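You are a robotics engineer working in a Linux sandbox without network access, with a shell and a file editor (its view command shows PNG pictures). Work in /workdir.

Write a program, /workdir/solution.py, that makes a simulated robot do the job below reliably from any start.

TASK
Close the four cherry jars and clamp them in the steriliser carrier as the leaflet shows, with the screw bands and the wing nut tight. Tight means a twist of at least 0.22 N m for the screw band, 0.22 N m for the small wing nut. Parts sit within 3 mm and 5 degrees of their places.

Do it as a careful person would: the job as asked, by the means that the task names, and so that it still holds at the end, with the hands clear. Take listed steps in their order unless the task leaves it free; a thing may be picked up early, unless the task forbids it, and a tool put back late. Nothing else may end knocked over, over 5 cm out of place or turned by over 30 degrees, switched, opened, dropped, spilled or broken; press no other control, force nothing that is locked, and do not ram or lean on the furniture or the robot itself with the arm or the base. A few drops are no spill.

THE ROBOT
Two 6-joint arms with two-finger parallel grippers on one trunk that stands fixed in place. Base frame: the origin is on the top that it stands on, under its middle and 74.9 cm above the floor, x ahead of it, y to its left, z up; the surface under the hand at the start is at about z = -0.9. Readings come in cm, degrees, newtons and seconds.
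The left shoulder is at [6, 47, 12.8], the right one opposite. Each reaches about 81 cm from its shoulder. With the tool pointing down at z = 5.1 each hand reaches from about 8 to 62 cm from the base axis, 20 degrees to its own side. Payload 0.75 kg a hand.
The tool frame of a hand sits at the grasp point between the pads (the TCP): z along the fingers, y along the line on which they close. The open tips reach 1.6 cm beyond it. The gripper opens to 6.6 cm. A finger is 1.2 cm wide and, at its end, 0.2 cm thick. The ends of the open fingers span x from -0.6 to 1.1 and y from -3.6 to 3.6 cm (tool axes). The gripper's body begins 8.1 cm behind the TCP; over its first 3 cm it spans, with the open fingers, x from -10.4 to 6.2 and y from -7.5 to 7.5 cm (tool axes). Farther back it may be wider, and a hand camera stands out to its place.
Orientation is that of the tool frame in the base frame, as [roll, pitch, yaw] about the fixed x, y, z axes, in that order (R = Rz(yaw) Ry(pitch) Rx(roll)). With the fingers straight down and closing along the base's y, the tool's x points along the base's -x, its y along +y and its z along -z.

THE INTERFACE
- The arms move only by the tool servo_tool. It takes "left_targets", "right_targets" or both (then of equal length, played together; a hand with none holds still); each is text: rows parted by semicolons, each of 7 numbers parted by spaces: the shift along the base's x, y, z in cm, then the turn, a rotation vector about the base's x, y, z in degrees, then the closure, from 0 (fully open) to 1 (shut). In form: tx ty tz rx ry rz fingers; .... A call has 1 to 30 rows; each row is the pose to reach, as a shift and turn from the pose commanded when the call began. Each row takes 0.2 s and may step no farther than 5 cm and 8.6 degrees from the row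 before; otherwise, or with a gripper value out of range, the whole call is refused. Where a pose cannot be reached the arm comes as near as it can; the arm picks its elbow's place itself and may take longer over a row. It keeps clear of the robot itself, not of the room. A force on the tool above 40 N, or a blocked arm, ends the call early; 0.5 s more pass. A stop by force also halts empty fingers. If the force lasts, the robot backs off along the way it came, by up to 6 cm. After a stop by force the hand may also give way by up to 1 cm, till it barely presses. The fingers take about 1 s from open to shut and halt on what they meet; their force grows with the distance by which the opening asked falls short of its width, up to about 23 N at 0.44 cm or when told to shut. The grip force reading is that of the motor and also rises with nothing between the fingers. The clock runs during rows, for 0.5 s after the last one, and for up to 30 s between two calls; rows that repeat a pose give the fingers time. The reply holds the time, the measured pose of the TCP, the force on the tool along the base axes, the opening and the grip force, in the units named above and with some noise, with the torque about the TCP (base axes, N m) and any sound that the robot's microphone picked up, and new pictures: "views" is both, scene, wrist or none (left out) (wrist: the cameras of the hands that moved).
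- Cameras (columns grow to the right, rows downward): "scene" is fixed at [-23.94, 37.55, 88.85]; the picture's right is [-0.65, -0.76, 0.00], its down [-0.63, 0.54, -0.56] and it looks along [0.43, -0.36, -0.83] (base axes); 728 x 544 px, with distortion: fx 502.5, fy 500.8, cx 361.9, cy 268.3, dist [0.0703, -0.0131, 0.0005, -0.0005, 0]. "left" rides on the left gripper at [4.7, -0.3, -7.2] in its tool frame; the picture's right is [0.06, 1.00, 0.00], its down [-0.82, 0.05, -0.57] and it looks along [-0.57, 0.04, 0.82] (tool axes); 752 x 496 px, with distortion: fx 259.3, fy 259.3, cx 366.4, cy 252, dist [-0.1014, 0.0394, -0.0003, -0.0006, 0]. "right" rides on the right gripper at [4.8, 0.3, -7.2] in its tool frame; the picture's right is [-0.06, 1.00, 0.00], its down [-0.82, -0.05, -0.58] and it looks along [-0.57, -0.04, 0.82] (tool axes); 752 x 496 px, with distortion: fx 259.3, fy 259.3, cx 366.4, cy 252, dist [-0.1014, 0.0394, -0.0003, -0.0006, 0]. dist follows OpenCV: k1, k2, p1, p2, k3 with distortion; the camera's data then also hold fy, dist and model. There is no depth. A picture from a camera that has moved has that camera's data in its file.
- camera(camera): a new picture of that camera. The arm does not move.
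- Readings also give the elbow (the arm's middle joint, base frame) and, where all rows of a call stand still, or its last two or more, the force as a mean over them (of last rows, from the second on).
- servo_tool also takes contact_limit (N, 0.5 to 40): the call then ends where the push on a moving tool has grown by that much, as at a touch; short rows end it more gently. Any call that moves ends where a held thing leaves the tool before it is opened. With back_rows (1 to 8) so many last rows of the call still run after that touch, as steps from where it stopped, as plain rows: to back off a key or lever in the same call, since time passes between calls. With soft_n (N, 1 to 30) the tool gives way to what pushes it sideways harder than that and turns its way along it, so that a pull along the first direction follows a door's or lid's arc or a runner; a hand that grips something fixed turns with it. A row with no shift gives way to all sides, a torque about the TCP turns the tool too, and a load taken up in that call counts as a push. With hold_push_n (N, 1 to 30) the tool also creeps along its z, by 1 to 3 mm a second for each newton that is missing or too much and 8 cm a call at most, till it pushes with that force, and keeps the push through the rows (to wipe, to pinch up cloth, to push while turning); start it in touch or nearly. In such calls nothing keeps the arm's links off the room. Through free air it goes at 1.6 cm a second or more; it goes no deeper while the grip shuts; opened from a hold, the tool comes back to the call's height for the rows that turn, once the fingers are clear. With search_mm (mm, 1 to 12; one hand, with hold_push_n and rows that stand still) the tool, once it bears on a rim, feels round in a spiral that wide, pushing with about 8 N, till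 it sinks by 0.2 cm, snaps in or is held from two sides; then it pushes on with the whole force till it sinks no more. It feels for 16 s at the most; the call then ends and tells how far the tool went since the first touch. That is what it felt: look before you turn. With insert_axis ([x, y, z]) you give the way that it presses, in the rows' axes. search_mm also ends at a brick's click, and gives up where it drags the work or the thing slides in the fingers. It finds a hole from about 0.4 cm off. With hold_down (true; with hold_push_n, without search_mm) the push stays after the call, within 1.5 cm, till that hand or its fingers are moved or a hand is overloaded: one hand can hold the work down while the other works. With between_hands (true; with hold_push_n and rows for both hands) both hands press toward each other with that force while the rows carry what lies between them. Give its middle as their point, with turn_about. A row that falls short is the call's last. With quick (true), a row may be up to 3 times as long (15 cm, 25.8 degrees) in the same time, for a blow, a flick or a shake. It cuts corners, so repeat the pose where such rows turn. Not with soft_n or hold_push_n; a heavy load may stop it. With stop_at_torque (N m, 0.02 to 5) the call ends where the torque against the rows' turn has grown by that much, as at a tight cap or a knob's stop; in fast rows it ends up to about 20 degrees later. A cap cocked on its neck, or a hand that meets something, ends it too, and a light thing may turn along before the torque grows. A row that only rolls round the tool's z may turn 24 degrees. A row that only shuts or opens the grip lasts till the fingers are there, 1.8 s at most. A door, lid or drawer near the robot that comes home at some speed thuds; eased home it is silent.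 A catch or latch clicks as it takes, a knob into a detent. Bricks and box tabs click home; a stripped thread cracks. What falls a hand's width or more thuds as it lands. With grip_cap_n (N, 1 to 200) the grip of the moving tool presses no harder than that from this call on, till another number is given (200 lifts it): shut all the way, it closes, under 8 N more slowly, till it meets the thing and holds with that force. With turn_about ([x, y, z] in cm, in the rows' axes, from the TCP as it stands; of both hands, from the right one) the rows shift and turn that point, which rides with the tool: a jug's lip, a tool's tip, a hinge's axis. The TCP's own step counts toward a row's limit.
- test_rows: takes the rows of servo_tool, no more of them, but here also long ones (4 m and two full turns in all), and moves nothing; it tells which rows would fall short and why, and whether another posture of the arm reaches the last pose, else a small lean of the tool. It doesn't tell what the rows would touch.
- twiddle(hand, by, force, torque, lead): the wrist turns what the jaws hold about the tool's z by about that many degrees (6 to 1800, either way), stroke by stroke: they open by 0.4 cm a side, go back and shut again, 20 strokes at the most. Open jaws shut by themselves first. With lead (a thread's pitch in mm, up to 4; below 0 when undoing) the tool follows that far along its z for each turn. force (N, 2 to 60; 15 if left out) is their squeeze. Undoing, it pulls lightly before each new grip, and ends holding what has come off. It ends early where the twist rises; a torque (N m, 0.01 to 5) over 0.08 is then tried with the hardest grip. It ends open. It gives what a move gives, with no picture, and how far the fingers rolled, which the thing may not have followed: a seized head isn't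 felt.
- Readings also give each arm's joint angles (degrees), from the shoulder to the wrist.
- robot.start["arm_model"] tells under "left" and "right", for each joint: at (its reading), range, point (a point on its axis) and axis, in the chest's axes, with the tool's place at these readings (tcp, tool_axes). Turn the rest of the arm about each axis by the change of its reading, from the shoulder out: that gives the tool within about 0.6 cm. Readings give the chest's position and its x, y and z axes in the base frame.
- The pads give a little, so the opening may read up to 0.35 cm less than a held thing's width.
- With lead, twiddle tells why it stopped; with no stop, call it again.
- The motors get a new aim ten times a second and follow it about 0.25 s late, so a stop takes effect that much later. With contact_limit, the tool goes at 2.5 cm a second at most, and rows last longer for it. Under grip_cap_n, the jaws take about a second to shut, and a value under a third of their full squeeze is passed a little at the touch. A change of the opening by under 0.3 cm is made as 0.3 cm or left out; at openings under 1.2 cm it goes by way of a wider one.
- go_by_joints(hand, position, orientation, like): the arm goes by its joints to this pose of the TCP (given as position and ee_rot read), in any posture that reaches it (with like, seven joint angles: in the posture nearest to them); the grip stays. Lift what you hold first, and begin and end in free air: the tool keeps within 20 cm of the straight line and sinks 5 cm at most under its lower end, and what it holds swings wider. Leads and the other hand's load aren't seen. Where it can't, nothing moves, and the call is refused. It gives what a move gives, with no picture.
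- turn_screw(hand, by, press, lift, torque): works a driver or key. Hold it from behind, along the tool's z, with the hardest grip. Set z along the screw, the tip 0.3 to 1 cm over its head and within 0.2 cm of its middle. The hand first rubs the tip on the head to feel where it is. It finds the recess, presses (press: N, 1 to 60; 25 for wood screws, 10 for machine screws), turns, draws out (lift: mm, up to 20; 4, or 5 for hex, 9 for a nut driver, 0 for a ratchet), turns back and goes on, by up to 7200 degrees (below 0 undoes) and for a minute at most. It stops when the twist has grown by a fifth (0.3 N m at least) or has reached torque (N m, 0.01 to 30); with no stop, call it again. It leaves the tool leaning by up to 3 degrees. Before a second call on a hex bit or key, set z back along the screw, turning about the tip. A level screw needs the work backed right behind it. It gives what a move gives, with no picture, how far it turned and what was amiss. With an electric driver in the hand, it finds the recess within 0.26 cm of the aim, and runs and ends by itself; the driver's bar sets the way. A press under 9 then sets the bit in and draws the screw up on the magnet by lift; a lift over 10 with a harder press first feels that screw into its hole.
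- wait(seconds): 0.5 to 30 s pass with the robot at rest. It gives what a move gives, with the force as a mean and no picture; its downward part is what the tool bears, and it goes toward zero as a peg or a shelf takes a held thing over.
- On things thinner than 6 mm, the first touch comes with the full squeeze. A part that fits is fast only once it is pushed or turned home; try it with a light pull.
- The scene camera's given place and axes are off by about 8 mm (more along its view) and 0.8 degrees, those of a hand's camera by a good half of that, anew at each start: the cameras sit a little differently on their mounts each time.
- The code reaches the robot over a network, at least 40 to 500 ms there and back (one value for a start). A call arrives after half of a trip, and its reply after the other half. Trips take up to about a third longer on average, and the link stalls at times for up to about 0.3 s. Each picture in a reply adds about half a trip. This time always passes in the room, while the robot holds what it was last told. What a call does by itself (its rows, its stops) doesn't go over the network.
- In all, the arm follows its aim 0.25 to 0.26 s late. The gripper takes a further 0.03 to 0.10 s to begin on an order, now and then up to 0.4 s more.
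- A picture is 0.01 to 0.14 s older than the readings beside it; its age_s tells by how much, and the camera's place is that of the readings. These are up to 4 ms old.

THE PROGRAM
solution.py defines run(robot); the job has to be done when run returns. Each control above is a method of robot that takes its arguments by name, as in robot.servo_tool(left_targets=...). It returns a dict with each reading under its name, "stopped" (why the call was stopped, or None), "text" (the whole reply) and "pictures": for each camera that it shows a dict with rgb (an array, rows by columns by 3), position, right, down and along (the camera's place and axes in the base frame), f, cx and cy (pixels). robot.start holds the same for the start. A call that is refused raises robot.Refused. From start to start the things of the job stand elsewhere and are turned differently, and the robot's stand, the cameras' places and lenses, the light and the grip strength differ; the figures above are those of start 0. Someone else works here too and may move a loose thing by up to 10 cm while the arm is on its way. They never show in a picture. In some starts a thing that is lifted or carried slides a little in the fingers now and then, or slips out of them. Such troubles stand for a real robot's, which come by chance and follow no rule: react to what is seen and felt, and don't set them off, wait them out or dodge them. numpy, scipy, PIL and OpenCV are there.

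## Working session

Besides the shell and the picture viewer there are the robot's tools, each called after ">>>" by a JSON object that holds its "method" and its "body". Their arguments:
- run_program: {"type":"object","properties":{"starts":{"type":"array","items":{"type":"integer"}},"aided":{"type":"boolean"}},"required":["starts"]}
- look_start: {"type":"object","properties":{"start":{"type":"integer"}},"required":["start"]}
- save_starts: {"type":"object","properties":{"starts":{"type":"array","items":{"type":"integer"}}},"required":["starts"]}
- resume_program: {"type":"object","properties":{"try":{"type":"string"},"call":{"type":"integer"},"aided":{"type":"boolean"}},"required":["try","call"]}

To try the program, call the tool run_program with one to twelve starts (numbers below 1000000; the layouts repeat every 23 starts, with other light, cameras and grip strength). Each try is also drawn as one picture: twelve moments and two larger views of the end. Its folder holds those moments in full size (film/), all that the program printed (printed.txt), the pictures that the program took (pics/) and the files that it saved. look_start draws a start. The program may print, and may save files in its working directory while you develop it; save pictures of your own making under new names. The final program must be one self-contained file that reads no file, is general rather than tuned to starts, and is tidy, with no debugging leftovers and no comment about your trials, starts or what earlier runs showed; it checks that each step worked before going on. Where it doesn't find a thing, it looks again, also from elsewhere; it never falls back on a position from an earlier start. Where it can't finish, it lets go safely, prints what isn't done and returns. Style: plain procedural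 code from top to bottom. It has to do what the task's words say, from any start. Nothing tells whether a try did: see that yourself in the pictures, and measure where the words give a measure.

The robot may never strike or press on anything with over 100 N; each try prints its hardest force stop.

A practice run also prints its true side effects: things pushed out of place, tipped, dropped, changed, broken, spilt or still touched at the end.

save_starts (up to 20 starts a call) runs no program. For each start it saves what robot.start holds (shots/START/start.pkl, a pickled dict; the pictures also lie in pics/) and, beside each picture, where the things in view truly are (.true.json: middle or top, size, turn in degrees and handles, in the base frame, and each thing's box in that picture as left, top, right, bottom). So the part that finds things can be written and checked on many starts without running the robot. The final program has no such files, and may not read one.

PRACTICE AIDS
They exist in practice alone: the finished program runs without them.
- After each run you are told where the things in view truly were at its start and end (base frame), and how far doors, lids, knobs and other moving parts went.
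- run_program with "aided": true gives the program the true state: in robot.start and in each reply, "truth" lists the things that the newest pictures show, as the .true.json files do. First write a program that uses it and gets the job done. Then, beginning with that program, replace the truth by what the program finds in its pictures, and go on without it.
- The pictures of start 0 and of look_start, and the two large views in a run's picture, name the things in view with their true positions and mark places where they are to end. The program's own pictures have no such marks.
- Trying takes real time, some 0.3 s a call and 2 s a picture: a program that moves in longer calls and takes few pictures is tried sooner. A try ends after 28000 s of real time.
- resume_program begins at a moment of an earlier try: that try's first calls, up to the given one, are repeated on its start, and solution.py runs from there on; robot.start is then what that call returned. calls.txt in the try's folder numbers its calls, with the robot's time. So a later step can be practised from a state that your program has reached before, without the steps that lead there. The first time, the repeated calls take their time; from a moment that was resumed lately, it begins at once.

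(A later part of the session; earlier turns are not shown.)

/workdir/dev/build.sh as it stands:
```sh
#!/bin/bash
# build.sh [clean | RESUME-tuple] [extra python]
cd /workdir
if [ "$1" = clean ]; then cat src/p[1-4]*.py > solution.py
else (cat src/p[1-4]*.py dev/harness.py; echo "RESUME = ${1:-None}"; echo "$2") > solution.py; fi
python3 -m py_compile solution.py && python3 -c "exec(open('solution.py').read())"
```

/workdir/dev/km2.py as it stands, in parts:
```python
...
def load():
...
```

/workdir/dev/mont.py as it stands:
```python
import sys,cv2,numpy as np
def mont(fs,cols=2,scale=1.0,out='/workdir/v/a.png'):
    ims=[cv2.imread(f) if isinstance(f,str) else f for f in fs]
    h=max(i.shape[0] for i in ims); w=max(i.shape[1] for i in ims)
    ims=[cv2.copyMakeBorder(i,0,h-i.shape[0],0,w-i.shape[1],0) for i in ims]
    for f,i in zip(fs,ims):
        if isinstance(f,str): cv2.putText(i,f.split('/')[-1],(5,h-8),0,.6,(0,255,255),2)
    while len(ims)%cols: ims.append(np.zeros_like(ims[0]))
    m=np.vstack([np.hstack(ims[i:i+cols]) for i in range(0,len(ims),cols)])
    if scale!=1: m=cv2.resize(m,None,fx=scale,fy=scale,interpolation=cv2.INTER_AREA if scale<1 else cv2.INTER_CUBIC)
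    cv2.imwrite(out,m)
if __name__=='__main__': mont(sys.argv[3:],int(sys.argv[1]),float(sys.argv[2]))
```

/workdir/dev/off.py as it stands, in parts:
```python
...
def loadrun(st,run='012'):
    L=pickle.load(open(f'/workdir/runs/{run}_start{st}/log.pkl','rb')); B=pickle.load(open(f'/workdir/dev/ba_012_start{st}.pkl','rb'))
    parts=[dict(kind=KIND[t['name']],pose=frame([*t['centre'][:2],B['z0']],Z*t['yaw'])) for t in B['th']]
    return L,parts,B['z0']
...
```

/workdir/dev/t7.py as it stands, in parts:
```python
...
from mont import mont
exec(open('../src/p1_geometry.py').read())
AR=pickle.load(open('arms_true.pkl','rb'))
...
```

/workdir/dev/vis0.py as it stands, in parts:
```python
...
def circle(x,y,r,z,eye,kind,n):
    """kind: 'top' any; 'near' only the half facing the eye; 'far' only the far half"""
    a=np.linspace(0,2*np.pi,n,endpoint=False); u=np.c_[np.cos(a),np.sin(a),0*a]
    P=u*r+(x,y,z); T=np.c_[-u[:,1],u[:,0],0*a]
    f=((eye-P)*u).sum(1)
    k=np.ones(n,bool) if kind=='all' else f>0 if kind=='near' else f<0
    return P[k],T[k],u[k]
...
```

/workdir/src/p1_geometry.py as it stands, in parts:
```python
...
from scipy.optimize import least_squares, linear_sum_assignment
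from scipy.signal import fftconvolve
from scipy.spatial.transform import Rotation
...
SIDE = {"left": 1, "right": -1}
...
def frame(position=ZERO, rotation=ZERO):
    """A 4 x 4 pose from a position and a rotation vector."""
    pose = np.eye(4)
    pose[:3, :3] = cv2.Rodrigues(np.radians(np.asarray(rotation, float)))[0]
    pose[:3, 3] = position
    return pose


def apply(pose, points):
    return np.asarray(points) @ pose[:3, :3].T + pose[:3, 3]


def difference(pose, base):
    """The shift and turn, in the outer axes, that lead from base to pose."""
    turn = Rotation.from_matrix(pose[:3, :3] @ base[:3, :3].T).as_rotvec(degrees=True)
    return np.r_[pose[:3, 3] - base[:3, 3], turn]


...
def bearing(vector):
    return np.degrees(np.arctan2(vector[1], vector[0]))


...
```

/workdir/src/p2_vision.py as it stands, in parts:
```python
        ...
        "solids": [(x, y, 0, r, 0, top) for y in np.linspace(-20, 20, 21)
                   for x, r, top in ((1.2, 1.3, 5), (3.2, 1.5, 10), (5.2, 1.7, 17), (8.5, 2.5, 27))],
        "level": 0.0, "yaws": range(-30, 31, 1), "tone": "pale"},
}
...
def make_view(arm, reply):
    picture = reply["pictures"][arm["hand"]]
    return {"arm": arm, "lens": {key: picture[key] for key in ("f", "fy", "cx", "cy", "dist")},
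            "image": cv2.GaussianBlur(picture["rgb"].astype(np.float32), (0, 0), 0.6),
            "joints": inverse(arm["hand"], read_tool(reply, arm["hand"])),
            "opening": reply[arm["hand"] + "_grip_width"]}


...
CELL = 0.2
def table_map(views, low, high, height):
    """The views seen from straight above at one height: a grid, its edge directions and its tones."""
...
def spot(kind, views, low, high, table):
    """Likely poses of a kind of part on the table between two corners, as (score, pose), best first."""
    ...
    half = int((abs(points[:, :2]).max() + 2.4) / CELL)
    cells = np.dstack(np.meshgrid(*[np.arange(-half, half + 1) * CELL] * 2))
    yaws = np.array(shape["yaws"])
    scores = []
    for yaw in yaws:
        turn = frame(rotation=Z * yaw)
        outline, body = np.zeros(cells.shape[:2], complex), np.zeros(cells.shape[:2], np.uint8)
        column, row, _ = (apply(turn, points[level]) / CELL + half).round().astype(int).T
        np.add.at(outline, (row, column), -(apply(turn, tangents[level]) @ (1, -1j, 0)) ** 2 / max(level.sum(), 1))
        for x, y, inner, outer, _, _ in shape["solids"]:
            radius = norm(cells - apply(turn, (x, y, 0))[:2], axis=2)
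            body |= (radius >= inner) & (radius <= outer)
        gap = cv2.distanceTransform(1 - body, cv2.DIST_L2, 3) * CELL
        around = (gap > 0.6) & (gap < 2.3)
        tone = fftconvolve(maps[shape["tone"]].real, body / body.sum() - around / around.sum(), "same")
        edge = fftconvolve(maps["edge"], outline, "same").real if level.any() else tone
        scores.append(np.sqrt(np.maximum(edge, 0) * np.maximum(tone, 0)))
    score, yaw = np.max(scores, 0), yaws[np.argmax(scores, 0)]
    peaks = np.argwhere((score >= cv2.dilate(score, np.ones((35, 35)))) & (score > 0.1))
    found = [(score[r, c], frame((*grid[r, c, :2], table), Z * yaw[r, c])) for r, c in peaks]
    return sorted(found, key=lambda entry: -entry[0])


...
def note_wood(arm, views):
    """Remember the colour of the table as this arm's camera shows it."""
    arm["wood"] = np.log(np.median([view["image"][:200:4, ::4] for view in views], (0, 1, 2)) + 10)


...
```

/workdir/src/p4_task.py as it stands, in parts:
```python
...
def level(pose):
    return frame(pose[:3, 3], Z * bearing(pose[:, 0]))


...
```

```bash
cd /workdir && grep -n "CAL" runs/014_start0/trace.txt | cut -c1-50; awk '/CAL/{f=1} f' runs/014_start0/trace.txt | cut -c1-230 | head -62; echo ...; tail -22 runs/014_start0/trace.txt | cut -c1-230
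```

```text
51:50 t92 CAL cpu 7.3 [26.91  4.09 -0.96] [-0.1 -0
50 t92 CAL cpu 7.3 [26.91  4.09 -0.96] [-0.1 -0.7 -0.2  0.9  1.6  1.2  0.1  0.1  0.  -0.1  0.8 -0.  -0.5  0.2  0.1 -0.6  0.3  0.6] [-1.   0.5  0.2  3.7  0.7 -1.7 -0.1 -0.1 -0.   0.4 -0.6 -0.1 -0.2  0.1 -0.   0.3  0.1  0.2]
50 t92 PARTS cpu 15.7 [('leaflet', 16.2, 41.2), ('stopper', 28.2, -17.2), ('stopper', 35.6, -15.6), ('stopper', 9.2, 12.2), ('stopper', 51.0, -11.0), ('cross', 47.8, 14.8), ('jar', 46.0, 31.0), ('jar', 6.6, 27.6), ('jar', 40.0, 42
50 t92 ROUTE jar [46. 31.] merit 2.98 cpu 1.2 left to [22.47  8.03] lean 0
51 t120   . l pick>travel 19 [45.82 30.68 18.63] tl [-0.3  0.3] q5 -5.4 F [-3.6, 0.7, -1.0] Tz 0.08 w 6.6 0.0  
52 t121   . l pick>look 1 [45.82 30.68 18.63] tl [-0.3  0.3] q5 -5.4 F [-3.7, 0.2, -1.1] Tz 0.06 w 6.6 0.1  
52 t121  fit pick>close_in jar [46.69 31.03 -1.01] yaw -15 d [-0.31  0.03 -0.05 -0.   -0.01  0.  ] share 0.81 TRUE [47.1, 30.8] -0.9 yaw 66.0 tilt 0
53 t123   . l pick>close_in 5 [46.79 30.71  8.98] tl [ 0.1 -0.1] q5 -4.5 F [1.0, -0.5, 1.9] Tz 0.1 w 6.6 0.1  
54 t124   . l pick>close_in>look 1 [46.79 30.71  8.98] tl [ 0.1 -0.1] q5 -4.5 F [1.6, -0.5, 2.7] Tz 0.1 w 6.6 0.0  
54 t124  fit pick>close_in jar [46.68 31.02 -1.02] yaw -15 d [-0.01 -0.01 -0.01 -0.    0.02 -0.01] share 0.87 TRUE [47.1, 30.8] -0.9 yaw 66.0 tilt 0
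55 t125   . l pick>close_in>settle 2 [46.88 30.91  8.97] tl [0.2 0.4] q5 -4.5 F [-1.6, 0.2, -0.8] Tz -0.01 w 6.6 0.1  
56 t126   . l pick>close_in>settle 4 [47.12 31.23  5.8 ] tl [0.2 0.2] q5 -4.1 F [0.1, -0.8, 1.4] Tz 0.06 w 6.6 0.1  
57 t127   . l pick>close_in>settle 2 [46.87 31.15  5.71] tl [-0.4  0.1] q5 -4.1 F [5.6, -2.4, -0.2] Tz 0.04 w 6.6 0.2  
58 t128   . l pick>close_in>settle 2 [46.92 31.05  5.71] tl [-0.1 -0.1] q5 -4.1 F [0.4, -0.5, -0.4] Tz 0.04 w 6.6 0.0  
59 t129   . l pick>close_in>look 1 [46.92 31.05  5.71] tl [-0.1 -0.1] q5 -4.1 F [1.3, -0.2, 0.5] Tz 0.02 w 6.6 0.1  
59 t129  fit pick>close_in jar [46.67 31.01 -0.93] yaw -15 d [-0.01 -0.01  0.09  0.    0.02 -0.  ] share 0.80 TRUE [47.1, 30.8] -0.9 yaw 66.0 tilt 0
60 t130   . l pick>close_in>settle 2 [46.77 30.83  5.84] tl [-0.2 -0.3] q5 -3.7 F [1.8, 0.0, -3.1] Tz 0.03 w 6.6 0.1  
61 t131   . l pick>close_in>settle 2 [46.93 30.93  5.85] tl [0.2 0.1] q5 -3.8 F [-2.3, 1.6, -2.0] Tz -0.08 w 6.6 0.1  
62 t133   . l pick>close_in>set_opening 2 [46.9  30.94  5.85] tl [0.1 0.1] q5 -3.8 F [0.8, -0.2, 0.5] Tz -0.02 w 5.48 23.1  
63 t133   . l pick>close_in>set_opening 1 [46.91 30.94  5.85] tl [0.1 0.1] q5 -3.8 F [0.3, -0.5, -0.3] Tz -0.02 w 5.48 22.8  
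64 t135   . l pick>rise 3 [46.78 30.99  7.34] tl [-0.3  0.3] q5 -3.9 F [-0.4, 0.4, -5.0] Tz -0.01 w 5.48 22.5  
64 t135 PICK True
65 t138   . l travel 15 [22.88  7.83 10.82] tl [ 0.2 -0.6] q5 7.7 F [0.5, 0.0, -0.3] Tz 0.0 w 5.48 22.7  
66 t139   . l insert>look 1 [22.88  7.82 10.82] tl [ 0.2 -0.6] q5 7.7 F [1.0, -0.7, 0.2] Tz -0.04 w 5.48 22.4  
66 t139  fit insert>in_hand jar [22.84  7.93  4.05] yaw -72 d [ 0.02 -0.06  0.09 -0.36 -0.15  0.  ] share 0.71 TRUE [23.2, 7.8] 4.0 yaw 10.0 tilt 1
66 t139  fit insert>find_assembly carrier [26.95  4.08 -0.91] yaw 4 d [ 0.04 -0.    0.05  0.03 -0.05  0.13] share 0.98 TRUE [27.3, 3.9] -0.9 yaw -87.0 tilt 0
67 t140   . l insert>settle 3 [22.5   7.78  8.55] tl [-0.2  0.5] q5 6.9 F [0.3, -0.5, -0.6] Tz -0.07 w 5.48 23.3  
68 t141   . l insert>settle 2 [22.52  7.79  8.48] tl [-0.1  0.5] q5 6.8 F [-0.1, 1.5, -1.9] Tz -0.02 w 5.48 22.4  
69 t143   . l insert>lower 4 [22.54  7.75  7.8 ] tl [0.  0.3] q5 6.9 F [0.2, -0.4, 0.1] Tz -0.05 w 5.48 23.2  
70 t144   . l insert>lower 3 [22.51  7.89  7.26] tl [-0.   0.7] q5 6.8 F [0.5, 0.8, 0.1] Tz -0.08 w 5.48 23.0  
71 t145   . l insert>lower 4 [22.51  7.8   6.69] tl [-0.   0.7] q5 6.7 F [0.9, 0.3, 3.3] Tz -0.06 w 5.48 23.1  
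71 t145 LOWER 0.03824882849072253
71 t145 INSERT True
72 t146   . l let_go 1 [22.51  7.7   6.68] tl [0.1 0.4] q5 6.8 F [-0.2, 0.8, -1.0] Tz -0.05 w 5.48 22.9  
73 t148   . l let_go>set_opening 2 [22.53  7.49  6.7 ] tl [ 0.2 -0.1] q5 6.7 F [1.8, -2.3, 0.2] Tz 0.02 w 6.57 0.2  
74 t148   . l let_go>set_opening 1 [22.53  7.49  6.7 ] tl [ 0.2 -0.1] q5 6.7 F [0.3, -3.2, 0.6] Tz 0.03 w 6.57 0.0  
75 t150   . l rise 4 [22.55  7.46  9.62] tl [0.2 0.2] q5 6.5 F [-0.1, 0.2, -3.4] Tz 0.05 w 6.57 0.0  
76 t150   . l inspect>look 1 [22.55  7.46  9.63] tl [0.2 0.2] q5 6.5 F [0.2, 0.4, -3.5] Tz 0.0 w 6.57 0.0  
76 t150  fit inspect>find_assembly carrier [26.93  4.06 -0.88] yaw 3 d [-0.02 -0.02  0.08 -0.06 -0.01 -0.15] share 0.96 TRUE [27.3, 3.9] -0.9 yaw -87.0 tilt 0
76 t150  fit inspect jar [22.44  8.12 -0.02] yaw -72 d [-0.05  0.12  0.06  0.39 -0.19 -0.  ] share 0.60 TRUE [22.9, 7.7] -0.1 yaw 9.0 tilt 0
76 t150 INSPECT jar (array([-4.25,  4.32,  0.86]), array([-0.05,  0.12,  0.06,  0.38, -0.22, -0.  ]))
76 t150 ROUTE jar [ 6.6 27.6] merit 2.95 cpu 0.6 left to [22.98 -0.38] lean 0
77 t154   . l pick>travel 9 [ 6.57 27.1  19.6 ] tl [ 0.1 -1.2] q5 4.4 F [0.0, -3.6, 1.6] Tz 0.04 w 6.57 0.1  
78 t154   . l pick>look 1 [ 6.57 27.11 19.59] tl [ 0.1 -1.2] q5 4.4 F [0.5, -3.0, 2.1] Tz 0.02 w 6.57 0.1  
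78 t154  fit pick>close_in jar [ 6.11 27.08 -1.07] yaw -90 d [-0.09  0.28 -0.11 -0.01 -0.    0.  ] share 0.88 TRUE [6.6, 27.0] -0.9 yaw -125.0 tilt 0
79 t156   . l pick>close_in 5 [ 5.92 26.9   8.97] tl [ 0.1 -0.5] q5 3.1 F [1.7, 0.4, 1.9] Tz -0.07 w 6.57 0.1  
80 t157   . l pick>close_in>look 1 [ 5.92 26.9   8.92] tl [ 0.1 -0.5] q5 3.1 F [0.8, -0.2, 2.2] Tz -0.04 w 6.57 0.1  
80 t157  fit pick>close_in jar [ 6.12 27.06 -1.02] yaw -90 d [ 0.   -0.02  0.05  0.05  0.04 -0.04] share 0.79 TRUE [6.6, 27.0] -0.9 yaw -125.0 tilt 0
81 t158   . l pick>close_in>settle 2 [ 6.16 26.76  8.96] tl [ 0.6 -1. ] q5 2.8 F [0.1, -0.9, 0.4] Tz -0.05 w 6.57 0.1  
82 t159   . l pick>close_in>settle 2 [ 6.18 26.85  8.88] tl [-0.1  0.4] q5 3.4 F [-1.6, 3.5, -1.2] Tz 0.08 w 6.57 0.1  
83 t161   . l pick>close_in>settle 4 [ 6.16 26.73  6.01] tl [0.  0.1] q5 3.5 F [1.0, -1.0, 2.2] Tz -0.04 w 6.57 0.1  
84 t162   . l pick>close_in>settle 2 [ 6.1  26.8   5.85] tl [-0. -0.] q5 3.6 F [1.2, -1.1, 2.5] Tz -0.05 w 6.57 0.0  
85 t162   . l pick>close_in>look 1 [ 6.1  26.8   5.85] tl [-0. -0.] q5 3.6 F [0.8, -0.7, 2.2] Tz -0.08 w 6.57 0.1  
85 t162  fit pick>close_in jar [ 6.11 27.09 -0.97] yaw -90 d [-0.01  0.03  0.05  0.03  0.02 -0.08] share 0.63 TRUE [6.6, 27.0] -0.9 yaw -125.0 tilt 0
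86 t164   . l pick>close_in>set_opening 2 [ 6.12 26.88  5.83] tl [0. 0.] q5 3.3 F [0.8, -3.9, 0.0] Tz 0.02 w 5.45 22.4  
87 t165   . l pick>close_in>set_opening 1 [ 6.12 26.88  5.83] tl [0. 0.] q5 3.3 F [0.2, -3.4, 0.2] Tz 0.04 w 5.45 23.2  
88 t166   . l pick>rise 3 [ 6.2  27.04  7.76] tl [0.2 0.3] q5 3.1 F [0.5, 0.2, -6.4] Tz -0.05 w 5.45 23.6  
88 t166 PICK True
89 t170   . l travel 15 [22.9  -0.72  8.97] tl [-0.3  0.5] q5 18.2 F [-0.4, -0.8, -0.1] Tz 0.07 w 5.45 23.2  
90 t170   . l insert>look 1 [22.9  -0.71  8.95] tl [-0.3  0.5] q5 18.3 F [1.0, -0.6, -0.5] Tz 0.02 w 5.45 22.9  
90 t170  fit insert>in_hand jar [22.84 -0.36  2.22] yaw -86 d [-0.02  0.04  0.13  0.4   0.29  0.07] share 0.80 TRUE [23.3, -0.6] 2.2 yaw -122.0 tilt 1
90 t170  fit insert>find_assembly carrier [26.94  4.07 -0.9 ] yaw 3 d [ 0.01  0.02  0.06 -0.02 -0.06  0.1 ] share 0.89 TRUE [27.3, 3.9] -0.9 yaw -87.0 tilt 0
91 t172   . l insert>settle 2 [23.   -0.55  8.01] tl [0.2 0.3] q5 18.3 F [3.5, -8.5, -2.4] Tz 0.04 w 5.45 23.2  
...
137 t229   . l insert>settle 2 [31.18  8.36  8.66] tl [ 0.9 -0.3] q5 -58.5 F [2.0, -3.2, -1.5] Tz -0.01 w 5.51 23.1  
138 t230   . l insert>lower 3 [31.01  8.56  8.19] tl [0.7 0.1] q5 -58.5 F [0.8, -0.1, -0.3] Tz -0.02 w 5.51 23.3  
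139 t231   . l insert>lower 3 [31.04  8.53  7.68] tl [0.6 0.2] q5 -58.5 F [0.1, 1.0, -1.0] Tz -0.01 w 5.51 22.9  
140 t232   . l insert>lower 4 [31.07  8.5   7.05] tl [0.6 0.1] q5 -58.5 F [0.7, 0.0, -0.9] Tz 0.04 w 5.51 23.1  
141 t234   . l insert>lower 3 [31.05  8.52  6.82] tl [0.6 0.1] q5 -58.5 F [0.4, -0.9, 1.8] Tz -0.01 w 5.51 22.5  
141 t234 LOWER 0.03643835983196553
141 t234 INSERT True
142 t234   . l let_go 1 [31.06  8.52  6.82] tl [0.6 0.1] q5 -58.4 F [0.1, -1.2, -0.3] Tz 0.07 w 5.51 22.8  
143 t235   . l let_go>set_opening 2 [31.06  8.5   6.82] tl [ 0.7 -0. ] q5 -58.4 F [1.0, 0.1, 0.2] Tz -0.03 w 6.6 0.0  
144 t236   . l let_go>set_opening 1 [31.06  8.5   6.82] tl [ 0.7 -0. ] q5 -58.4 F [-0.2, 0.0, 0.5] Tz -0.02 w 6.6 0.1  
145 t238   . l rise 4 [31.15  8.49  9.64] tl [0.7 0.3] q5 -58.3 F [0.0, -0.1, -2.9] Tz 0.02 w 6.6 0.1  
146 t238   . l inspect>look 1 [31.15  8.49  9.64] tl [0.7 0.3] q5 -58.3 F [0.1, -0.5, -2.8] Tz 0.07 w 6.6 0.1  
146 t238  fit inspect>find_assembly carrier [26.93  4.08 -0.91] yaw 3 d [ 0.03  0.03  0.05  0.02 -0.01 -0.03] share 0.83 TRUE [27.3, 3.9] -0.9 yaw -87.0 tilt 0
146 t238  fit inspect jar [30.72  8.49 -0.16] yaw 3 d [-0.16 -0.02 -0.05 -0.91  1.27  0.05] share 0.93 TRUE [31.2, 8.4] -0.1 yaw 120.0 tilt 0
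146 t238 INSPECT jar (array([4.04, 4.18, 0.75]), array([-0.16, -0.02, -0.05, -0.83,  1.32,  0.05]))
147 t239   . r let_go 1 [ 27.48 -41.77  29.42] tl [-1.7  0.8] q5 -37.2 F [-0.2, 1.1, -1.0] Tz 0.0 w 6.6 0.1  
148 t240   . r let_go>set_opening 2 [ 27.47 -41.77  29.42] tl [-1.7  0.7] q5 -37.2 F [1.5, -0.2, 0.4] Tz -0.03 w 6.6 0.1  
149 t241   . r let_go>set_opening 1 [ 27.47 -41.77  29.42] tl [-1.7  0.7] q5 -37.2 F [1.4, 0.5, 0.5] Tz 0.02 w 6.6 0.1  
150 t242   . l let_go 1 [31.16  8.46  9.66] tl [0.8 0.2] q5 -58.2 F [1.8, -3.1, -1.0] Tz 0.07 w 6.6 0.1  
151 t243   . l let_go>set_opening 2 [31.17  8.44  9.66] tl [0.8 0.1] q5 -58.1 F [-0.1, -0.6, -2.0] Tz 0.09 w 6.6 0.0  
152 t244   . l let_go>set_opening 1 [31.17  8.44  9.66] tl [0.8 0.1] q5 -58.1 F [0.2, -0.3, -1.5] Tz 0.03 w 6.6 0.0  
153 t247   . l park>travel 12 [28.22 41.81 30.2 ] tl [ 0.2 -0.7] q5 39.9 F [2.4, -1.1, 2.6] Tz 0.12 w 6.6 0.1  
```

```bash
cd /workdir && python3 - <<'E'
import re
s=open('src/p2_vision.py').read()
s=s.replace('''tone = fftconvolve(maps[shape["tone"]].real, body / body.sum() - around / around.sum(), "same")''','''tone = correlate(maps[shape["tone"]].real, body / body.sum() - around / around.sum(), "same", "fft")''')
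s=s.replace('''edge = fftconvolve(maps["edge"], outline, "same").real if level.any() else tone''','''edge = correlate(maps["edge"], outline, "same", "fft").real if level.any() else tone''')
s=s.replace('''-(apply(turn, tangents[level]) @ (1, -1j, 0)) ** 2''','''-(apply(turn, tangents[level]) @ (1, 1j, 0)) ** 2''')
open('src/p2_vision.py','w').write(s)
s=open('src/p1_geometry.py').read().replace('import fftconvolve','import correlate'); open('src/p1_geometry.py','w').write(s)
E
cat >> dev/off.py <<'E'
def loaddev(name):
    D=pickle.load(open(f'/workdir/runs/{name}/dev.pkl','rb')); cell=D['cells'][max(D['cells'])]; A={a['hand']:a for a in cell['arms']}
    class Vs(dict):
        def __missing__(s,n):
            v=D['views'][n]; return dict(v,arm=A[v['hand']],image=cv2.GaussianBlur(cv2.imdecode(v['png'],1).astype(np.float32),(0,0),0.6))
    D['V']=Vs(); D['cell']=cell; return D
E
cat > dev/t13.py <<'E'
from off import *
for f in ('p3_motion','p4_task'): exec(open(f'/workdir/src/{f}.py').read())
AR=pickle.load(open('arms_true.pkl','rb')); ims=[]
for st in map(int,sys.argv[1:]):
    L,parts,z0=loadrun(st); arms={h:AR[st,h] for h in SIDE}
    V=[dict(make_view(arms[h],d),aimed=d['tag']=='calib') for d in L for h in SIDE if h in d['pictures'] and d['tag'] in ('survey','calib','')]
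    for a in arms.values(): note_wood(a,[v for v in V if v['arm'] is a and not v['aimed']])
    t=time.time(); F=spot('leaflet',V,(40,-55),(84,60),z0); T=[p['pose']@frame(rotation=Z*90)@frame(-9.65*X) for p in parts if p['kind']=='leaflet'][0]
    print(st,'%.1fs'%(time.time()-t),[(round(s,2),difference(inv(T)@P,np.eye(4))[[0,1,5]]) for s,P in F[:3]],T[:2,3],bearing(T[:,0]))
    g,m=table_map(V,(30,-55),(84,60),z0); im=(np.dstack([m['pale'].real,abs(m['edge']),abs(m['edge'])])*255).astype(np.uint8).copy()
    for P,c in ((T,(0,255,0)),(F[0][1],(0,0,255))):
        for y in (-20,20): cv2.circle(im,tuple(((apply(P,(0,y,0))[:2]-(30,-55))/CELL).astype(int)),4,c,-1)
    ims.append(im)
mont(ims,4,.8)
E
cd dev && OMP_NUM_THREADS=2 python3 t13.py 0 1 2 3 4 6 7 8
```

```text
0 7.4s [(0.7, array([ 0.32,  0.01, -1.  ])), (0.17, array([-19.41,   6.36,   0.  ])), (0.15, array([-19.38,  13.58,   0.  ]))] [62.49  2.76] 4.999999999999996
1 7.3s [(0.71, array([ 0.28, -0.18, -0.  ])), (0.24, array([27.58, 42.94, -5.  ])), (0.24, array([27.  , 37.35, -5.  ]))] [58.9   5.12] 10.000000000000002
2 7.3s [(0.7, array([0.32, 0.11, 0.  ])), (0.21, array([  7.54,  25.18, -34.  ])), (0.2, array([-13.15,  11.33,  -2.  ]))] [65.49 16.86] 4.999999999999996
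3 7.3s [(0.68, array([0.24, 0.17, 0.  ])), (0.22, array([-16.97,   5.77, -10.  ])), (0.18, array([-15.48,  14.83, -11.  ]))] [66.36 -1.76] -2.0000000000000027
4 7.5s [(0.66, array([0.42, 0.32, 0.  ])), (0.12, array([ 12.71, -31.68,   7.  ])), (0.12, array([ 8.21, 35.17,  8.  ]))] [62.16  4.91] -3.0000000000000044
6 7.4s [(0.69, array([ 0.3 ,  0.85, -0.  ])), (0.13, array([-14.69, -15.7 ,   1.  ])), (0.13, array([-14.5 , -28.43,   1.  ]))] [60.77 16.81] -9.0
7 7.5s [(0.68, array([ 0.32, -0.15,  0.  ])), (0.16, array([-14.48,  29.15,   2.  ])), (0.16, array([-20.15,  13.91,   4.  ]))] [67.67  0.93] 3.999999999999993
8 7.3s [(0.68, array([0.42, 0.51, 0.  ])), (0.16, array([  9.76, -23.64,  40.  ])), (0.13, array([ 11.17, -13.24,  40.  ]))] [61.1  -4.42] -10.000000000000002
```

View /workdir/v/a.png

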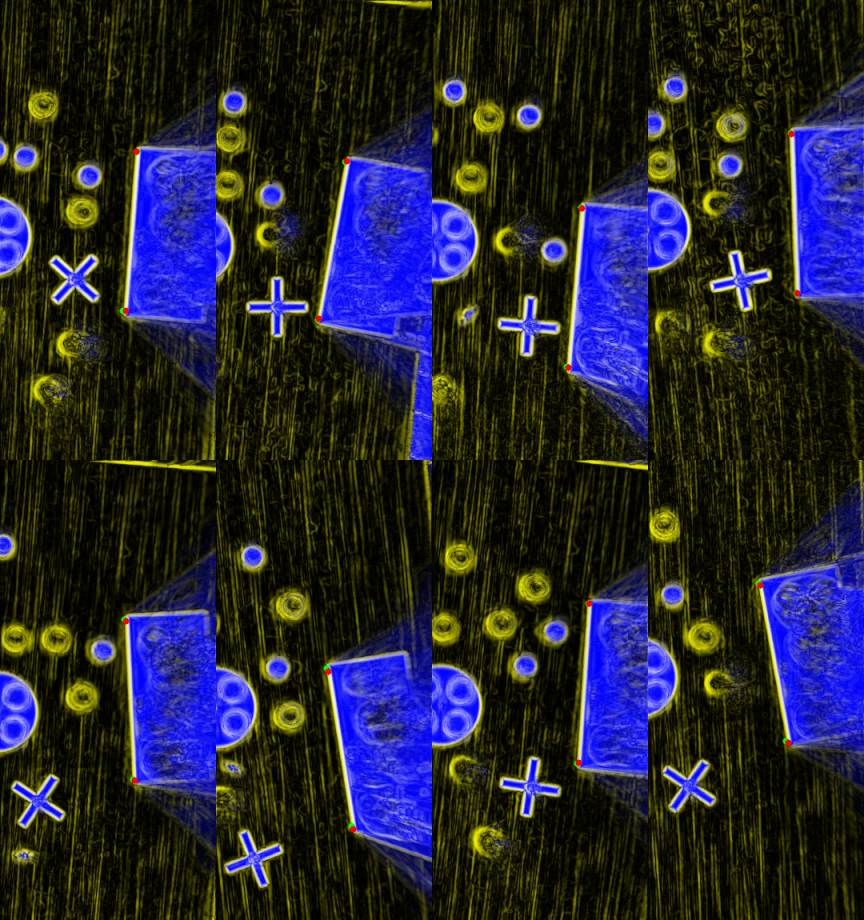

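```bash
cd /workdir && sed -i 's/range(-30, 31, 1)/range(-24, 25, 2)/; s/(8.5, 2.5, 27))/(8.5, 2.5, 27), (15, 5, 27))/' src/p2_vision.py && dev/build.sh None "def survey(cell): raise RuntimeError('survey')"; grep -v "^[0-9]* t[0-9]*   \." runs/014_start2/trace.txt | cut -c1-200 | head -30
```

```text
50 t92 CAL cpu 6.9 [30.86  5.13 -0.68] [ 0.  -0.1 -0.2 -0.1  0.8 -2.7  0.   0.   0.  -0.3  0.1  0.  -0.1 -0.4  0.2 -0.4  0.  -0. ] [-0.4  0.3  0.   1.1 -0.2 -1.9 -0.  -0.  -0.   0.1 -0.1 -0.  -0.1  0.
50 t92 PARTS cpu 15.5 [('leaflet', 16.6, 39.8), ('stopper', 35.0, -32.0), ('stopper', 53.2, -26.0), ('stopper', 59.2, 7.8), ('stopper', 3.0, -17.0), ('cross', 53.6, 26.4), ('jar', 31.4, 42.0), ('jar',
50 t92 ROUTE jar [47.2  5.4] merit 2.56 cpu 5.3 left to [34.8   9.57] lean 8
52 t125  fit pick>close_in jar [48.68  5.14 -0.77] yaw -45 d [-0.32  0.14 -0.09 -0.   -0.02  0.01] share 0.74 TRUE [48.8, 5.1] -0.5 yaw 122.0 tilt 0
54 t127  fit pick>close_in jar [48.67  5.17 -0.75] yaw -45 d [-0.01  0.02  0.03 -0.    0.01  0.03] share 0.72 TRUE [48.8, 5.1] -0.5 yaw 122.0 tilt 0
63 t137  fit pick>close_in jar [48.68  5.16 -0.69] yaw -45 d [ 0.01 -0.01  0.06  0.02  0.04  0.16] share 0.69 TRUE [48.8, 5.1] -0.5 yaw 122.0 tilt 0
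67 t141 PICK True
69 t145  fit insert>in_hand jar [35.05  9.95  3.5 ] yaw -101 d [ 0.06  0.24 -0.19  1.3  -0.17  0.26] share 0.68 TRUE [35.1, 9.9] 3.2 yaw 67.0 tilt 1
69 t145  fit insert>find_assembly carrier [30.88  5.14 -0.62] yaw 3 d [0.02 0.01 0.05 0.01 0.01 0.04] share 0.81 TRUE [31.0, 5.1] -0.5 yaw -87.0 tilt 0
78 t158 WIGGLE None
79 t159 LOWER 0.2943862048012136
79 t159 INSERT True
84 t164  fit inspect>find_assembly carrier [30.87  5.13 -0.61] yaw 3 d [-0.01 -0.01  0.06 -0.    0.05 -0.06] share 0.87 TRUE [31.0, 5.1] -0.5 yaw -87.0 tilt 0
84 t164  fit inspect jar [34.88  9.59  0.07] yaw -102 d [ 0.06  0.01 -0.12  0.51  0.25 -0.02] share 0.56 TRUE [35.0, 9.5] 0.3 yaw 66.0 tilt 0
84 t164 INSPECT jar (array([4.26, 4.21, 0.68]), array([ 0.06,  0.01, -0.12,  0.52,  0.22, -0.02]))
84 t164 ROUTE jar [10.2  3. ] merit 1.81 cpu 3.7 right to [26.93  0.69] lean 24
87 t176  fit pick>close_in jar [ 9.74  2.8  -0.77] yaw 180 d [-0.06  0.   -0.09  0.   -0.01 -0.  ] share 0.94 TRUE [10.0, 2.8] -0.5 yaw 47.0 tilt 0
89 t178  fit pick>close_in jar [ 9.76  2.78 -0.63] yaw 180 d [ 0.02 -0.02  0.14 -0.01 -0.05 -0.01] share 0.75 TRUE [10.0, 2.8] -0.5 yaw 47.0 tilt 0
91 t180  fit pick>close_in jar [ 9.78  2.77 -0.57] yaw -180 d [ 0.02 -0.01  0.06  0.02 -0.04  0.09] share 0.74 TRUE [10.0, 2.8] -0.5 yaw 47.0 tilt 0
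97 t187 PICK True
99 t193  fit insert>in_hand jar [26.51  0.8   4.15] yaw 63 d [-0.04  0.14  0.13  0.7  -0.04 -0.53] share 0.67 TRUE [26.6, 0.7] 4.2 yaw -70.0 tilt 1
99 t193  fit insert>find_assembly carrier [30.87  5.12 -0.61] yaw 3 d [-0.   -0.01  0.07 -0.02 -0.03  0.06] share 0.87 TRUE [31.0, 5.1] -0.5 yaw -87.0 tilt 0
106 t202 LOWER 0.05991351185110716
106 t202 INSERT True
111 t206  fit inspect>find_assembly carrier [30.87  5.14 -0.59] yaw 3 d [-0.    0.02  0.09 -0.01 -0.04 -0.12] share 0.85 TRUE [31.0, 5.1] -0.5 yaw -87.0 tilt 0
111 t206  fit inspect jar [26.87  0.56  0.2 ] yaw 63 d [-0.05 -0.14 -0.02 -0.61  0.14 -0.01] share 0.71 TRUE [27.0, 0.5] 0.3 yaw -70.0 tilt 0
111 t206 INSPECT jar (array([-4.26, -4.34,  0.78]), array([-0.06, -0.14, -0.02, -0.6 ,  0.17, -0.01]))
111 t206 ROUTE jar [31.4 42. ] merit -inf cpu 1.1
```

>>> {"method": "run_program", "body": {"starts": [0,2], "aided": true}}

```text
start 0: the program ran to its end; ended at 888 s after 657 calls; force stops 0; side effects: none; picture: runs/015_start0/film.png
truly, at the start (base frame, cm): small cherry jar middle [27.0, 24.0, 2.7], turned -29.0 degrees; glass stopper middle [9.7, 12.1, 0.0], turned 5.0 degrees; small cherry jar middle [41.2, 42.2, 2.7], turned 117.0 degrees; glass stopper middle [51.5, -11.2, 0.0], turned 162.0 degrees; small cherry jar middle [47.1, 30.8, 2.7], turned 66.0 degrees; glass stopper middle [36.0, -15.7, 0.0], turned -10.0 degrees; small cherry jar middle [6.6, 27.0, 2.7], turned -125.0 degrees; glass stopper middle [28.6, -17.4, 0.0], turned -96.0 degrees; hold-down cross middle [48.3, 14.6, 0.2], turned -48.0 degrees; screw band middle [24.1, -40.5, -0.1], turned -132.0 degrees; screw band middle [5.9, -17.0, -0.1], turned -101.0 degrees; screw band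 middle [49.7, -2.3, -0.1], turned 10.0 degrees; screw band middle [40.2, -28.8, -0.1], turned -85.0 degrees; small wing nut middle [20.8, 32.8, 0.0], turned 16.0 degrees; steriliser carrier middle [27.3, 3.9, 5.3], turned -87.0 degrees; leaflet middle [72.1, 3.6, 12.3], turned -85.0 degrees
truly, at the end (base frame, cm): small cherry jar middle [22.8, 7.7, 3.5], turned -57.0 degrees; glass stopper middle [31.2, 8.3, 7.4], turned -7.0 degrees; small cherry jar middle [31.6, -0.1, 3.5], turned -102.0 degrees; glass stopper middle [31.6, -0.1, 7.5], turned -147.0 degrees; small cherry jar middle [23.4, -1.3, 4.1], turned 118.0 degrees; glass stopper middle [22.8, 7.7, 7.6], turned 97.0 degrees; small cherry jar middle [31.2, 8.3, 3.5], turned -33.0 degrees; glass stopper middle [23.6, -2.4, 7.8], turned 26.0 degrees; hold-down cross middle [48.3, 14.6, 0.2], turned -48.0 degrees; screw band middle [24.1, -40.5, -0.1], turned -132.0 degrees; screw band middle [23.5, -2.3, 7.4], turned 166.0 degrees; screw band middle [49.7, -2.3, -0.1], turned 10.0 degrees; screw band middle [40.2, -28.8, -0.1], turned -85.0 degrees; small wing nut middle [20.8, 32.8, 0.0], turned 16.0 degrees
Not done: survey

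start 2: the program ran to its end; ended at 304 s after 191 calls; force stops 0; side effects: none; picture: runs/015_start2/film.png
truly, at the start (base frame, cm): small cherry jar middle [10.0, 2.8, 3.1], turned 47.0 degrees; glass stopper middle [35.1, -32.0, 0.5], turned 61.0 degrees; small cherry jar middle [31.4, 42.1, 3.1], turned -173.0 degrees; glass stopper middle [3.2, -17.0, 0.5], turned -136.0 degrees; small cherry jar middle [48.8, 5.1, 3.1], turned 122.0 degrees; glass stopper middle [59.3, 7.7, 0.5], turned -61.0 degrees; small cherry jar middle [20.8, 21.0, 3.1], turned -24.0 degrees; glass stopper middle [53.4, -26.0, 0.5], turned 175.0 degrees; hold-down cross middle [53.8, 26.4, 0.6], turned 95.0 degrees; screw band middle [26.9, -21.7, 0.3], turned 75.0 degrees; screw band middle [16.0, -27.3, 0.3], turned -124.0 degrees; screw band middle [39.2, -10.6, 0.3], turned -157.0 degrees; screw band middle [43.5, -25.4, 0.3], turned 164.0 degrees; small wing nut middle [38.7, 23.3, 0.4], turned 136.0 degrees; steriliser carrier middle [31.0, 5.1, 5.8], turned -87.0 degrees; leaflet middle [75.1, 17.7, 12.8], turned -85.0 degrees
truly, at the end (base frame, cm): small cherry jar middle [34.9, 9.6, 3.9], turned 36.0 degrees; glass stopper middle [26.8, -11.5, 0.5], turned 71.0 degrees; small cherry jar middle [27.0, 0.7, 3.9], turned 116.0 degrees; glass stopper middle [3.2, -17.0, 0.5], turned -136.0 degrees; small cherry jar middle [26.5, 8.9, 3.9], turned 112.0 degrees; glass stopper middle [59.3, 7.7, 0.5], turned -61.0 degrees; small cherry jar middle [35.3, 1.2, 3.9], turned 37.0 degrees; glass stopper middle [53.4, -26.0, 0.5], turned 175.0 degrees; hold-down cross middle [53.8, 26.4, 0.6], turned 95.0 degrees; screw band middle [26.9, -21.7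, 0.3], turned 75.0 degrees; screw band middle [16.0, -27.3, 0.3], turned -124.0 degrees; screw band middle [41.0, -10.1, 0.3], turned -150.0 degrees; screw band middle [43.5, -25.4, 0.3], turned 164.0 degrees; small wing nut middle [38.7, 23.3, 0.4], turned 136.0 degrees
Not done: survey
```

```bash
cd /workdir && cat > dev/tr.sh <<'E'
#!/bin/bash
# tr.sh run from to : trace lines ; tr.sh run : summary
f=/workdir/runs/$1/trace.txt
if [ -z "$2" ]; then grep -E "ROUTE|PICK|INSERT|INSPECT|TIGHTEN|WIGGLE|!!|PARTS|Error|LOWER" $f | grep -v "PICK True\|INSERT True" | sed 's/array//g' | cut -c1-${W:-150}
else awk -v a=$2 -v b=$3 '$1>=a && $1<=b' $f | grep -v "look 1\|set_opening 1" | sed 's/array//g; s/  */ /g' | cut -c1-${W:-190}; fi
E
chmod +x dev/tr.sh; dev/tr.sh 015_start0 | head -50; dev/tr.sh 015_start2 160 186
```

```text
50 t93 PARTS cpu 12.5 [('leaflet', 62.4, 3.2), ('stopper', 28.2, -17.2), ('stopper', 35.6, -15.6), ('stopper', 9.2, 12.2), ('stopper', 51.0, -11.0), (
50 t93 ROUTE jar [26.4 24. ] merit 2.98 cpu 1.8 left to [22.47  8.03] lean 0
69 t141 LOWER -0.03056704799606802
74 t146 INSPECT jar (([-4.28,  4.34,  0.69]), ([-0.08,  0.14, -0.11,  0.75,  0.62, -0.01]))
74 t146 ROUTE jar [46. 31.] merit 2.95 cpu 1.0 left to [23.   -0.33] lean 0
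101 t181 LOWER 0.033846663632020046
106 t186 INSPECT jar (([-4.25, -4.05,  0.7 ]), ([-0.05,  0.15, -0.1 ,  1.63,  1.12,  0.04]))
106 t186 ROUTE jar [ 6.6 27.6] merit 2.87 cpu 0.4 left to [30.88  8.58] lean 0
129 t219 WIGGLE None
131 t221 LOWER 1.3354042846088472
141 t233 LOWER 0.08246199874517135
146 t237 INSPECT jar (([4.03, 4.19, 0.76]), ([-0.17, -0.01, -0.04, -0.99,  1.34,  0.02]))
146 t237 ROUTE jar [40. 42.] merit 2.66 cpu 0.4 left to [31.36  0.17] lean 0
168 t272 WIGGLE None
170 t274 LOWER 1.4528275099640888
182 t288 LOWER 0.10626464406794689
187 t292 INSPECT jar (([ 4.28, -4.3 ,  0.79]), ([ 0.08, -0.1 , -0.01, -0.4 ,  0.23,  0.02]))
187 t292 ROUTE stopper [ 28.2 -17.2] merit 2.97 cpu 3.1 right to [22.97 -0.33] lean 0
209 t327 LOWER 0.20972881679475908
214 t332 INSPECT stopper (([-4.12, -4.23,  7.33]), ([ 0.08, -0.03, -0.07, -0.16,  0.08,  0.  ]))
214 t332 ROUTE stopper [ 9.2 12.2] merit 2.92 cpu 1.8 left to [30.87  8.5 ] lean 0
235 t363 LOWER -0.0216901854262872
240 t367 INSPECT stopper (([4.18, 4.33, 7.31]), ([-0.02,  0.13, -0.09, -0.14,  0.19,  0.01]))
240 t367 ROUTE stopper [ 51. -11.] merit 2.92 cpu 0.8 right to [31.35  0.1 ] lean 0
260 t396 LOWER -0.04185342871083453
265 t401 INSPECT stopper (([ 4.17, -4.18,  7.36]), ([-0.03,  0.02, -0.04, -0.07, -0.24, -0.  ]))
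265 t401 ROUTE stopper [ 35.6 -15.6] merit 2.62 cpu 0.3 right to [22.39  8.  ] lean 0
288 t431 LOWER 0.20245903842330115
293 t436 INSPECT stopper (([-4.26,  4.14,  7.57]), ([-0.06, -0.06,  0.17, -0.29, -0.2 , -0.03]))
293 t436 ROUTE band [  5.6 -16.8] merit 2.99 cpu 3.7 right to [22.94 -0.42] lean 0
318 t474 WIGGLE None
319 t474 LOWER 0.9149959220946133
326 t485 WIGGLE None
328 t487 LOWER 0.934929177480738
340 t502 WIGGLE None
341 t503 LOWER 0.9008839189655129
356 t519 LOWER 0.08328779763764782
361 t524 INSPECT band (([-4.22, -4.23,  7.77]), ([-0.02, -0.03,  0.17, -0.05, -0.23, -0.01]))
368 t533 INSPECT band (([-4.17, -4.25,  7.7 ]), ([ 0.06, -0.02, -0.07, -0.1 , -0.05,  0.01]))
377 t548 INSPECT band (([-4.15, -4.27,  7.56]), ([ 0.02, -0.02, -0.14,  0.09, -0.18, -0.  ]))
389 t566 INSPECT band (([-4.12, -4.43,  7.48]), ([ 0.03, -0.16, -0.08,  0.04, -0.02,  0.  ]))
400 t583 INSPECT band (([-4.09, -4.32,  7.37]), ([ 0.02,  0.11, -0.11,  0.04, -0.12,  0.01]))
411 t600 INSPECT band (([-4.29, -4.34,  7.31]), ([-0.2 , -0.02, -0.06,  0.01,  0.11, -0.  ]))
434 t628 TIGHTEN False
441 t637 INSPECT band (([-4.25, -4.44,  7.15]), ([ 0.04, -0.09, -0.16,  0.07, -0.28, -0.  ]))
472 t671 TIGHTEN False
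479 t680 INSPECT band (([-4.17, -4.37,  7.12]), ([ 0.07,  0.06, -0.03,  0.06, -0.1 ,  0.01]))
509 t713 TIGHTEN False
516 t722 INSPECT band (([-4.17, -4.43,  7.1 ]), ([-0.  , -0.06, -0.03,  0.09, -0.16,  0.  ]))
537 t749 TIGHTEN False
160 t260 . l insert>settle 3 [34.65 9.48 8.63] tl [-5.5 -6.3] q5 87.6 F [0.9, -1.2, 0.7] Tz 0.07 w 5.45 30.5 
161 t261 . l insert>lower 3 [34.7 9.46 8.22] tl [-5.4 -6.3] q5 87.7 F [-0.4, -1.0, 0.4] Tz 0.08 w 5.45 30.7 
162 t262 . l insert>lower 3 [34.67 9.55 7.72] tl [-5.5 -6.3] q5 87.8 F [-1.3, -0.3, 0.1] Tz 0.04 w 5.45 30.7 
163 t264 . l insert>lower 4 [34.68 9.57 6.97] tl [-5.4 -6.2] q5 88.0 F [-0.2, 0.3, -0.5] Tz 0.06 w 5.45 31.4 
164 t265 . l insert>lower 3 [34.68 9.55 6.67] tl [-5.4 -6.2] q5 88.1 F [0.3, -0.7, 1.9] Tz 0.05 w 5.45 31.0 
164 t265 LOWER 0.03122703154134232
164 t265 INSERT True
165 t266 . l let_go 1 [34.63 9.57 6.67] tl [-5.5 -6.2] q5 88.1 F [-1.2, 1.2, -1.3] Tz -0.06 w 5.45 31.0 
166 t267 . l let_go>set_opening 2 [34.66 9.55 6.67] tl [-5.4 -6.2] q5 88.0 F [0.3, -0.5, 0.0] Tz -0.07 w 6.55 0.1 
168 t269 . l rise 4 [34.8 9.57 9.57] tl [-5.6 -5.7] q5 87.1 F [-0.6, -0.6, -3.5] Tz -0.07 w 6.55 0.1 
169 t270 fit inspect>find_assembly carrier [30.9 5.14 -0.62] yaw 4 d [-0. 0.03 0.04 -0.06 0.01 -0.05] share 0.68 TRUE [31.0, 5.1] -0.5 yaw -87.0 tilt 0
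169 t270 fit inspect jar [34.89 9.71 0.13] yaw -131 d [ 0.07 0.11 -0.04 0.61 -0.77 0.03] share 0.81 TRUE [34.9, 9.6] 0.3 yaw 36.0 tilt 0
169 t270 INSPECT jar (([4.27, 4.31, 0.76]), ([ 0.07, 0.11, -0.04, 0.56, -0.81, 0.03]))
169 t270 ROUTE stopper [ 35. -32.] merit 2.99 cpu 4.7 right to [26.98 0.68] lean 0
170 t278 . l make_room>park>travel 13 [28.35 41.81 29.58] tl [1.5 0.1] q5 39.6 F [3.3, -2.1, 1.8] Tz -0.09 w 6.55 0.0 
171 t280 . r pick>travel 6 [ 35.2 -32.17 15.31] tl [-0.2 0. ] q5 -0.6 F [0.0, -0.3, 2.8] Tz 0.09 w 6.59 0.1 
172 t281 fit pick>close_in stopper [ 35.05 -32.04 -0.6 ] yaw 30 d [ 0.05 -0.04 0.07 0. -0. -0. ] share 1.00 TRUE [35.1, -32.0] -0.5 yaw 61.0 tilt 0
173 t282 . r pick>close_in 5 [ 35.32 -31.92 5.35] tl [0. 0.2] q5 -0.5 F [1.0, -0.3, 2.5] Tz 0.07 w 6.59 0.0 
174 t283 fit pick>close_in stopper [ 35. -32.02 -0.58] yaw 30 d [-0.05 0.02 0.01 -0. -0. 0. ] share 1.00 TRUE [35.1, -32.0] -0.5 yaw 61.0 tilt 0
175 t285 . r pick>close_in>settle 4 [ 35.19 -31.92 2.15] tl [0.1 0.2] q5 -0.5 F [2.2, 0.2, 3.0] Tz 0.08 w 6.59 0.1 
176 t286 fit pick>close_in stopper [ 34.99 -32.02 -0.58] yaw 30 d [-0.01 0.01 0.01 0.01 -0.01 0.02] share 1.00 TRUE [35.1, -32.0] -0.5 yaw 61.0 tilt 0
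177 t287 . r pick>close_in>set_opening 2 [ 35.13 -31.88 2.12] tl [-0.1 0.1] q5 0.1 F [0.0, -0.1, 0.3] Tz -0.05 w 4.77 31.1 
179 t289 . r pick>rise 3 [ 34.95 -32. 3.94] tl [-0.4 -0.3] q5 0.5 F [0.6, -0.4, -4.9] Tz 0.02 w 4.77 31.1 
179 t289 PICK True
180 t292 . r travel 13 [31.87 -5.11 17.69] tl [-0. -0.1] q5 4.7 F [1.6, 4.0, 3.1] Tz 0.03 w 0.0 23.9 stopped in row 10 (right hand): the held thing left the tool; the commanded pose is now t
180 t292 !! travel stopped in row 10 (right hand): the held thing left the tool; the commanded pose is now the measured one {'heard': 'thud'}
181 t293 fit insert>in_hand stopper [31.73 -5.29 14.93] yaw 56 d [-0. 0.03 0. -0.09 0.03 0. ] share 0.21 TRUE [26.8, -11.5] -0.5 yaw 71.0 tilt 180
181 t293 INSERT False
182 t294 . r let_go 1 [31.85 -5.11 17.69] tl [-0. -0.1] q5 4.7 F [-1.7, -0.8, -2.0] Tz 0.02 w 0.0 24.0 
183 t296 . r let_go>set_opening 2 [31.94 -5.11 17.66] tl [ 0.2 -0. ] q5 4.7 F [0.4, -0.4, -1.6] Tz 0.04 w 6.59 0.0 
185 t297 . r let_go 1 [31.94 -5.11 17.66] tl [ 0.2 -0. ] q5 4.7 F [-0.5, 0.0, -2.5] Tz 0.04 w 6.59 0.0 
186 t298 . r let_go>set_opening 2 [31.94 -5.11 17.66] tl [ 0.2 -0. ] q5 4.7 F [1.0, 0.4, -1.3] Tz 0.01 w 6.59 0.1 
```

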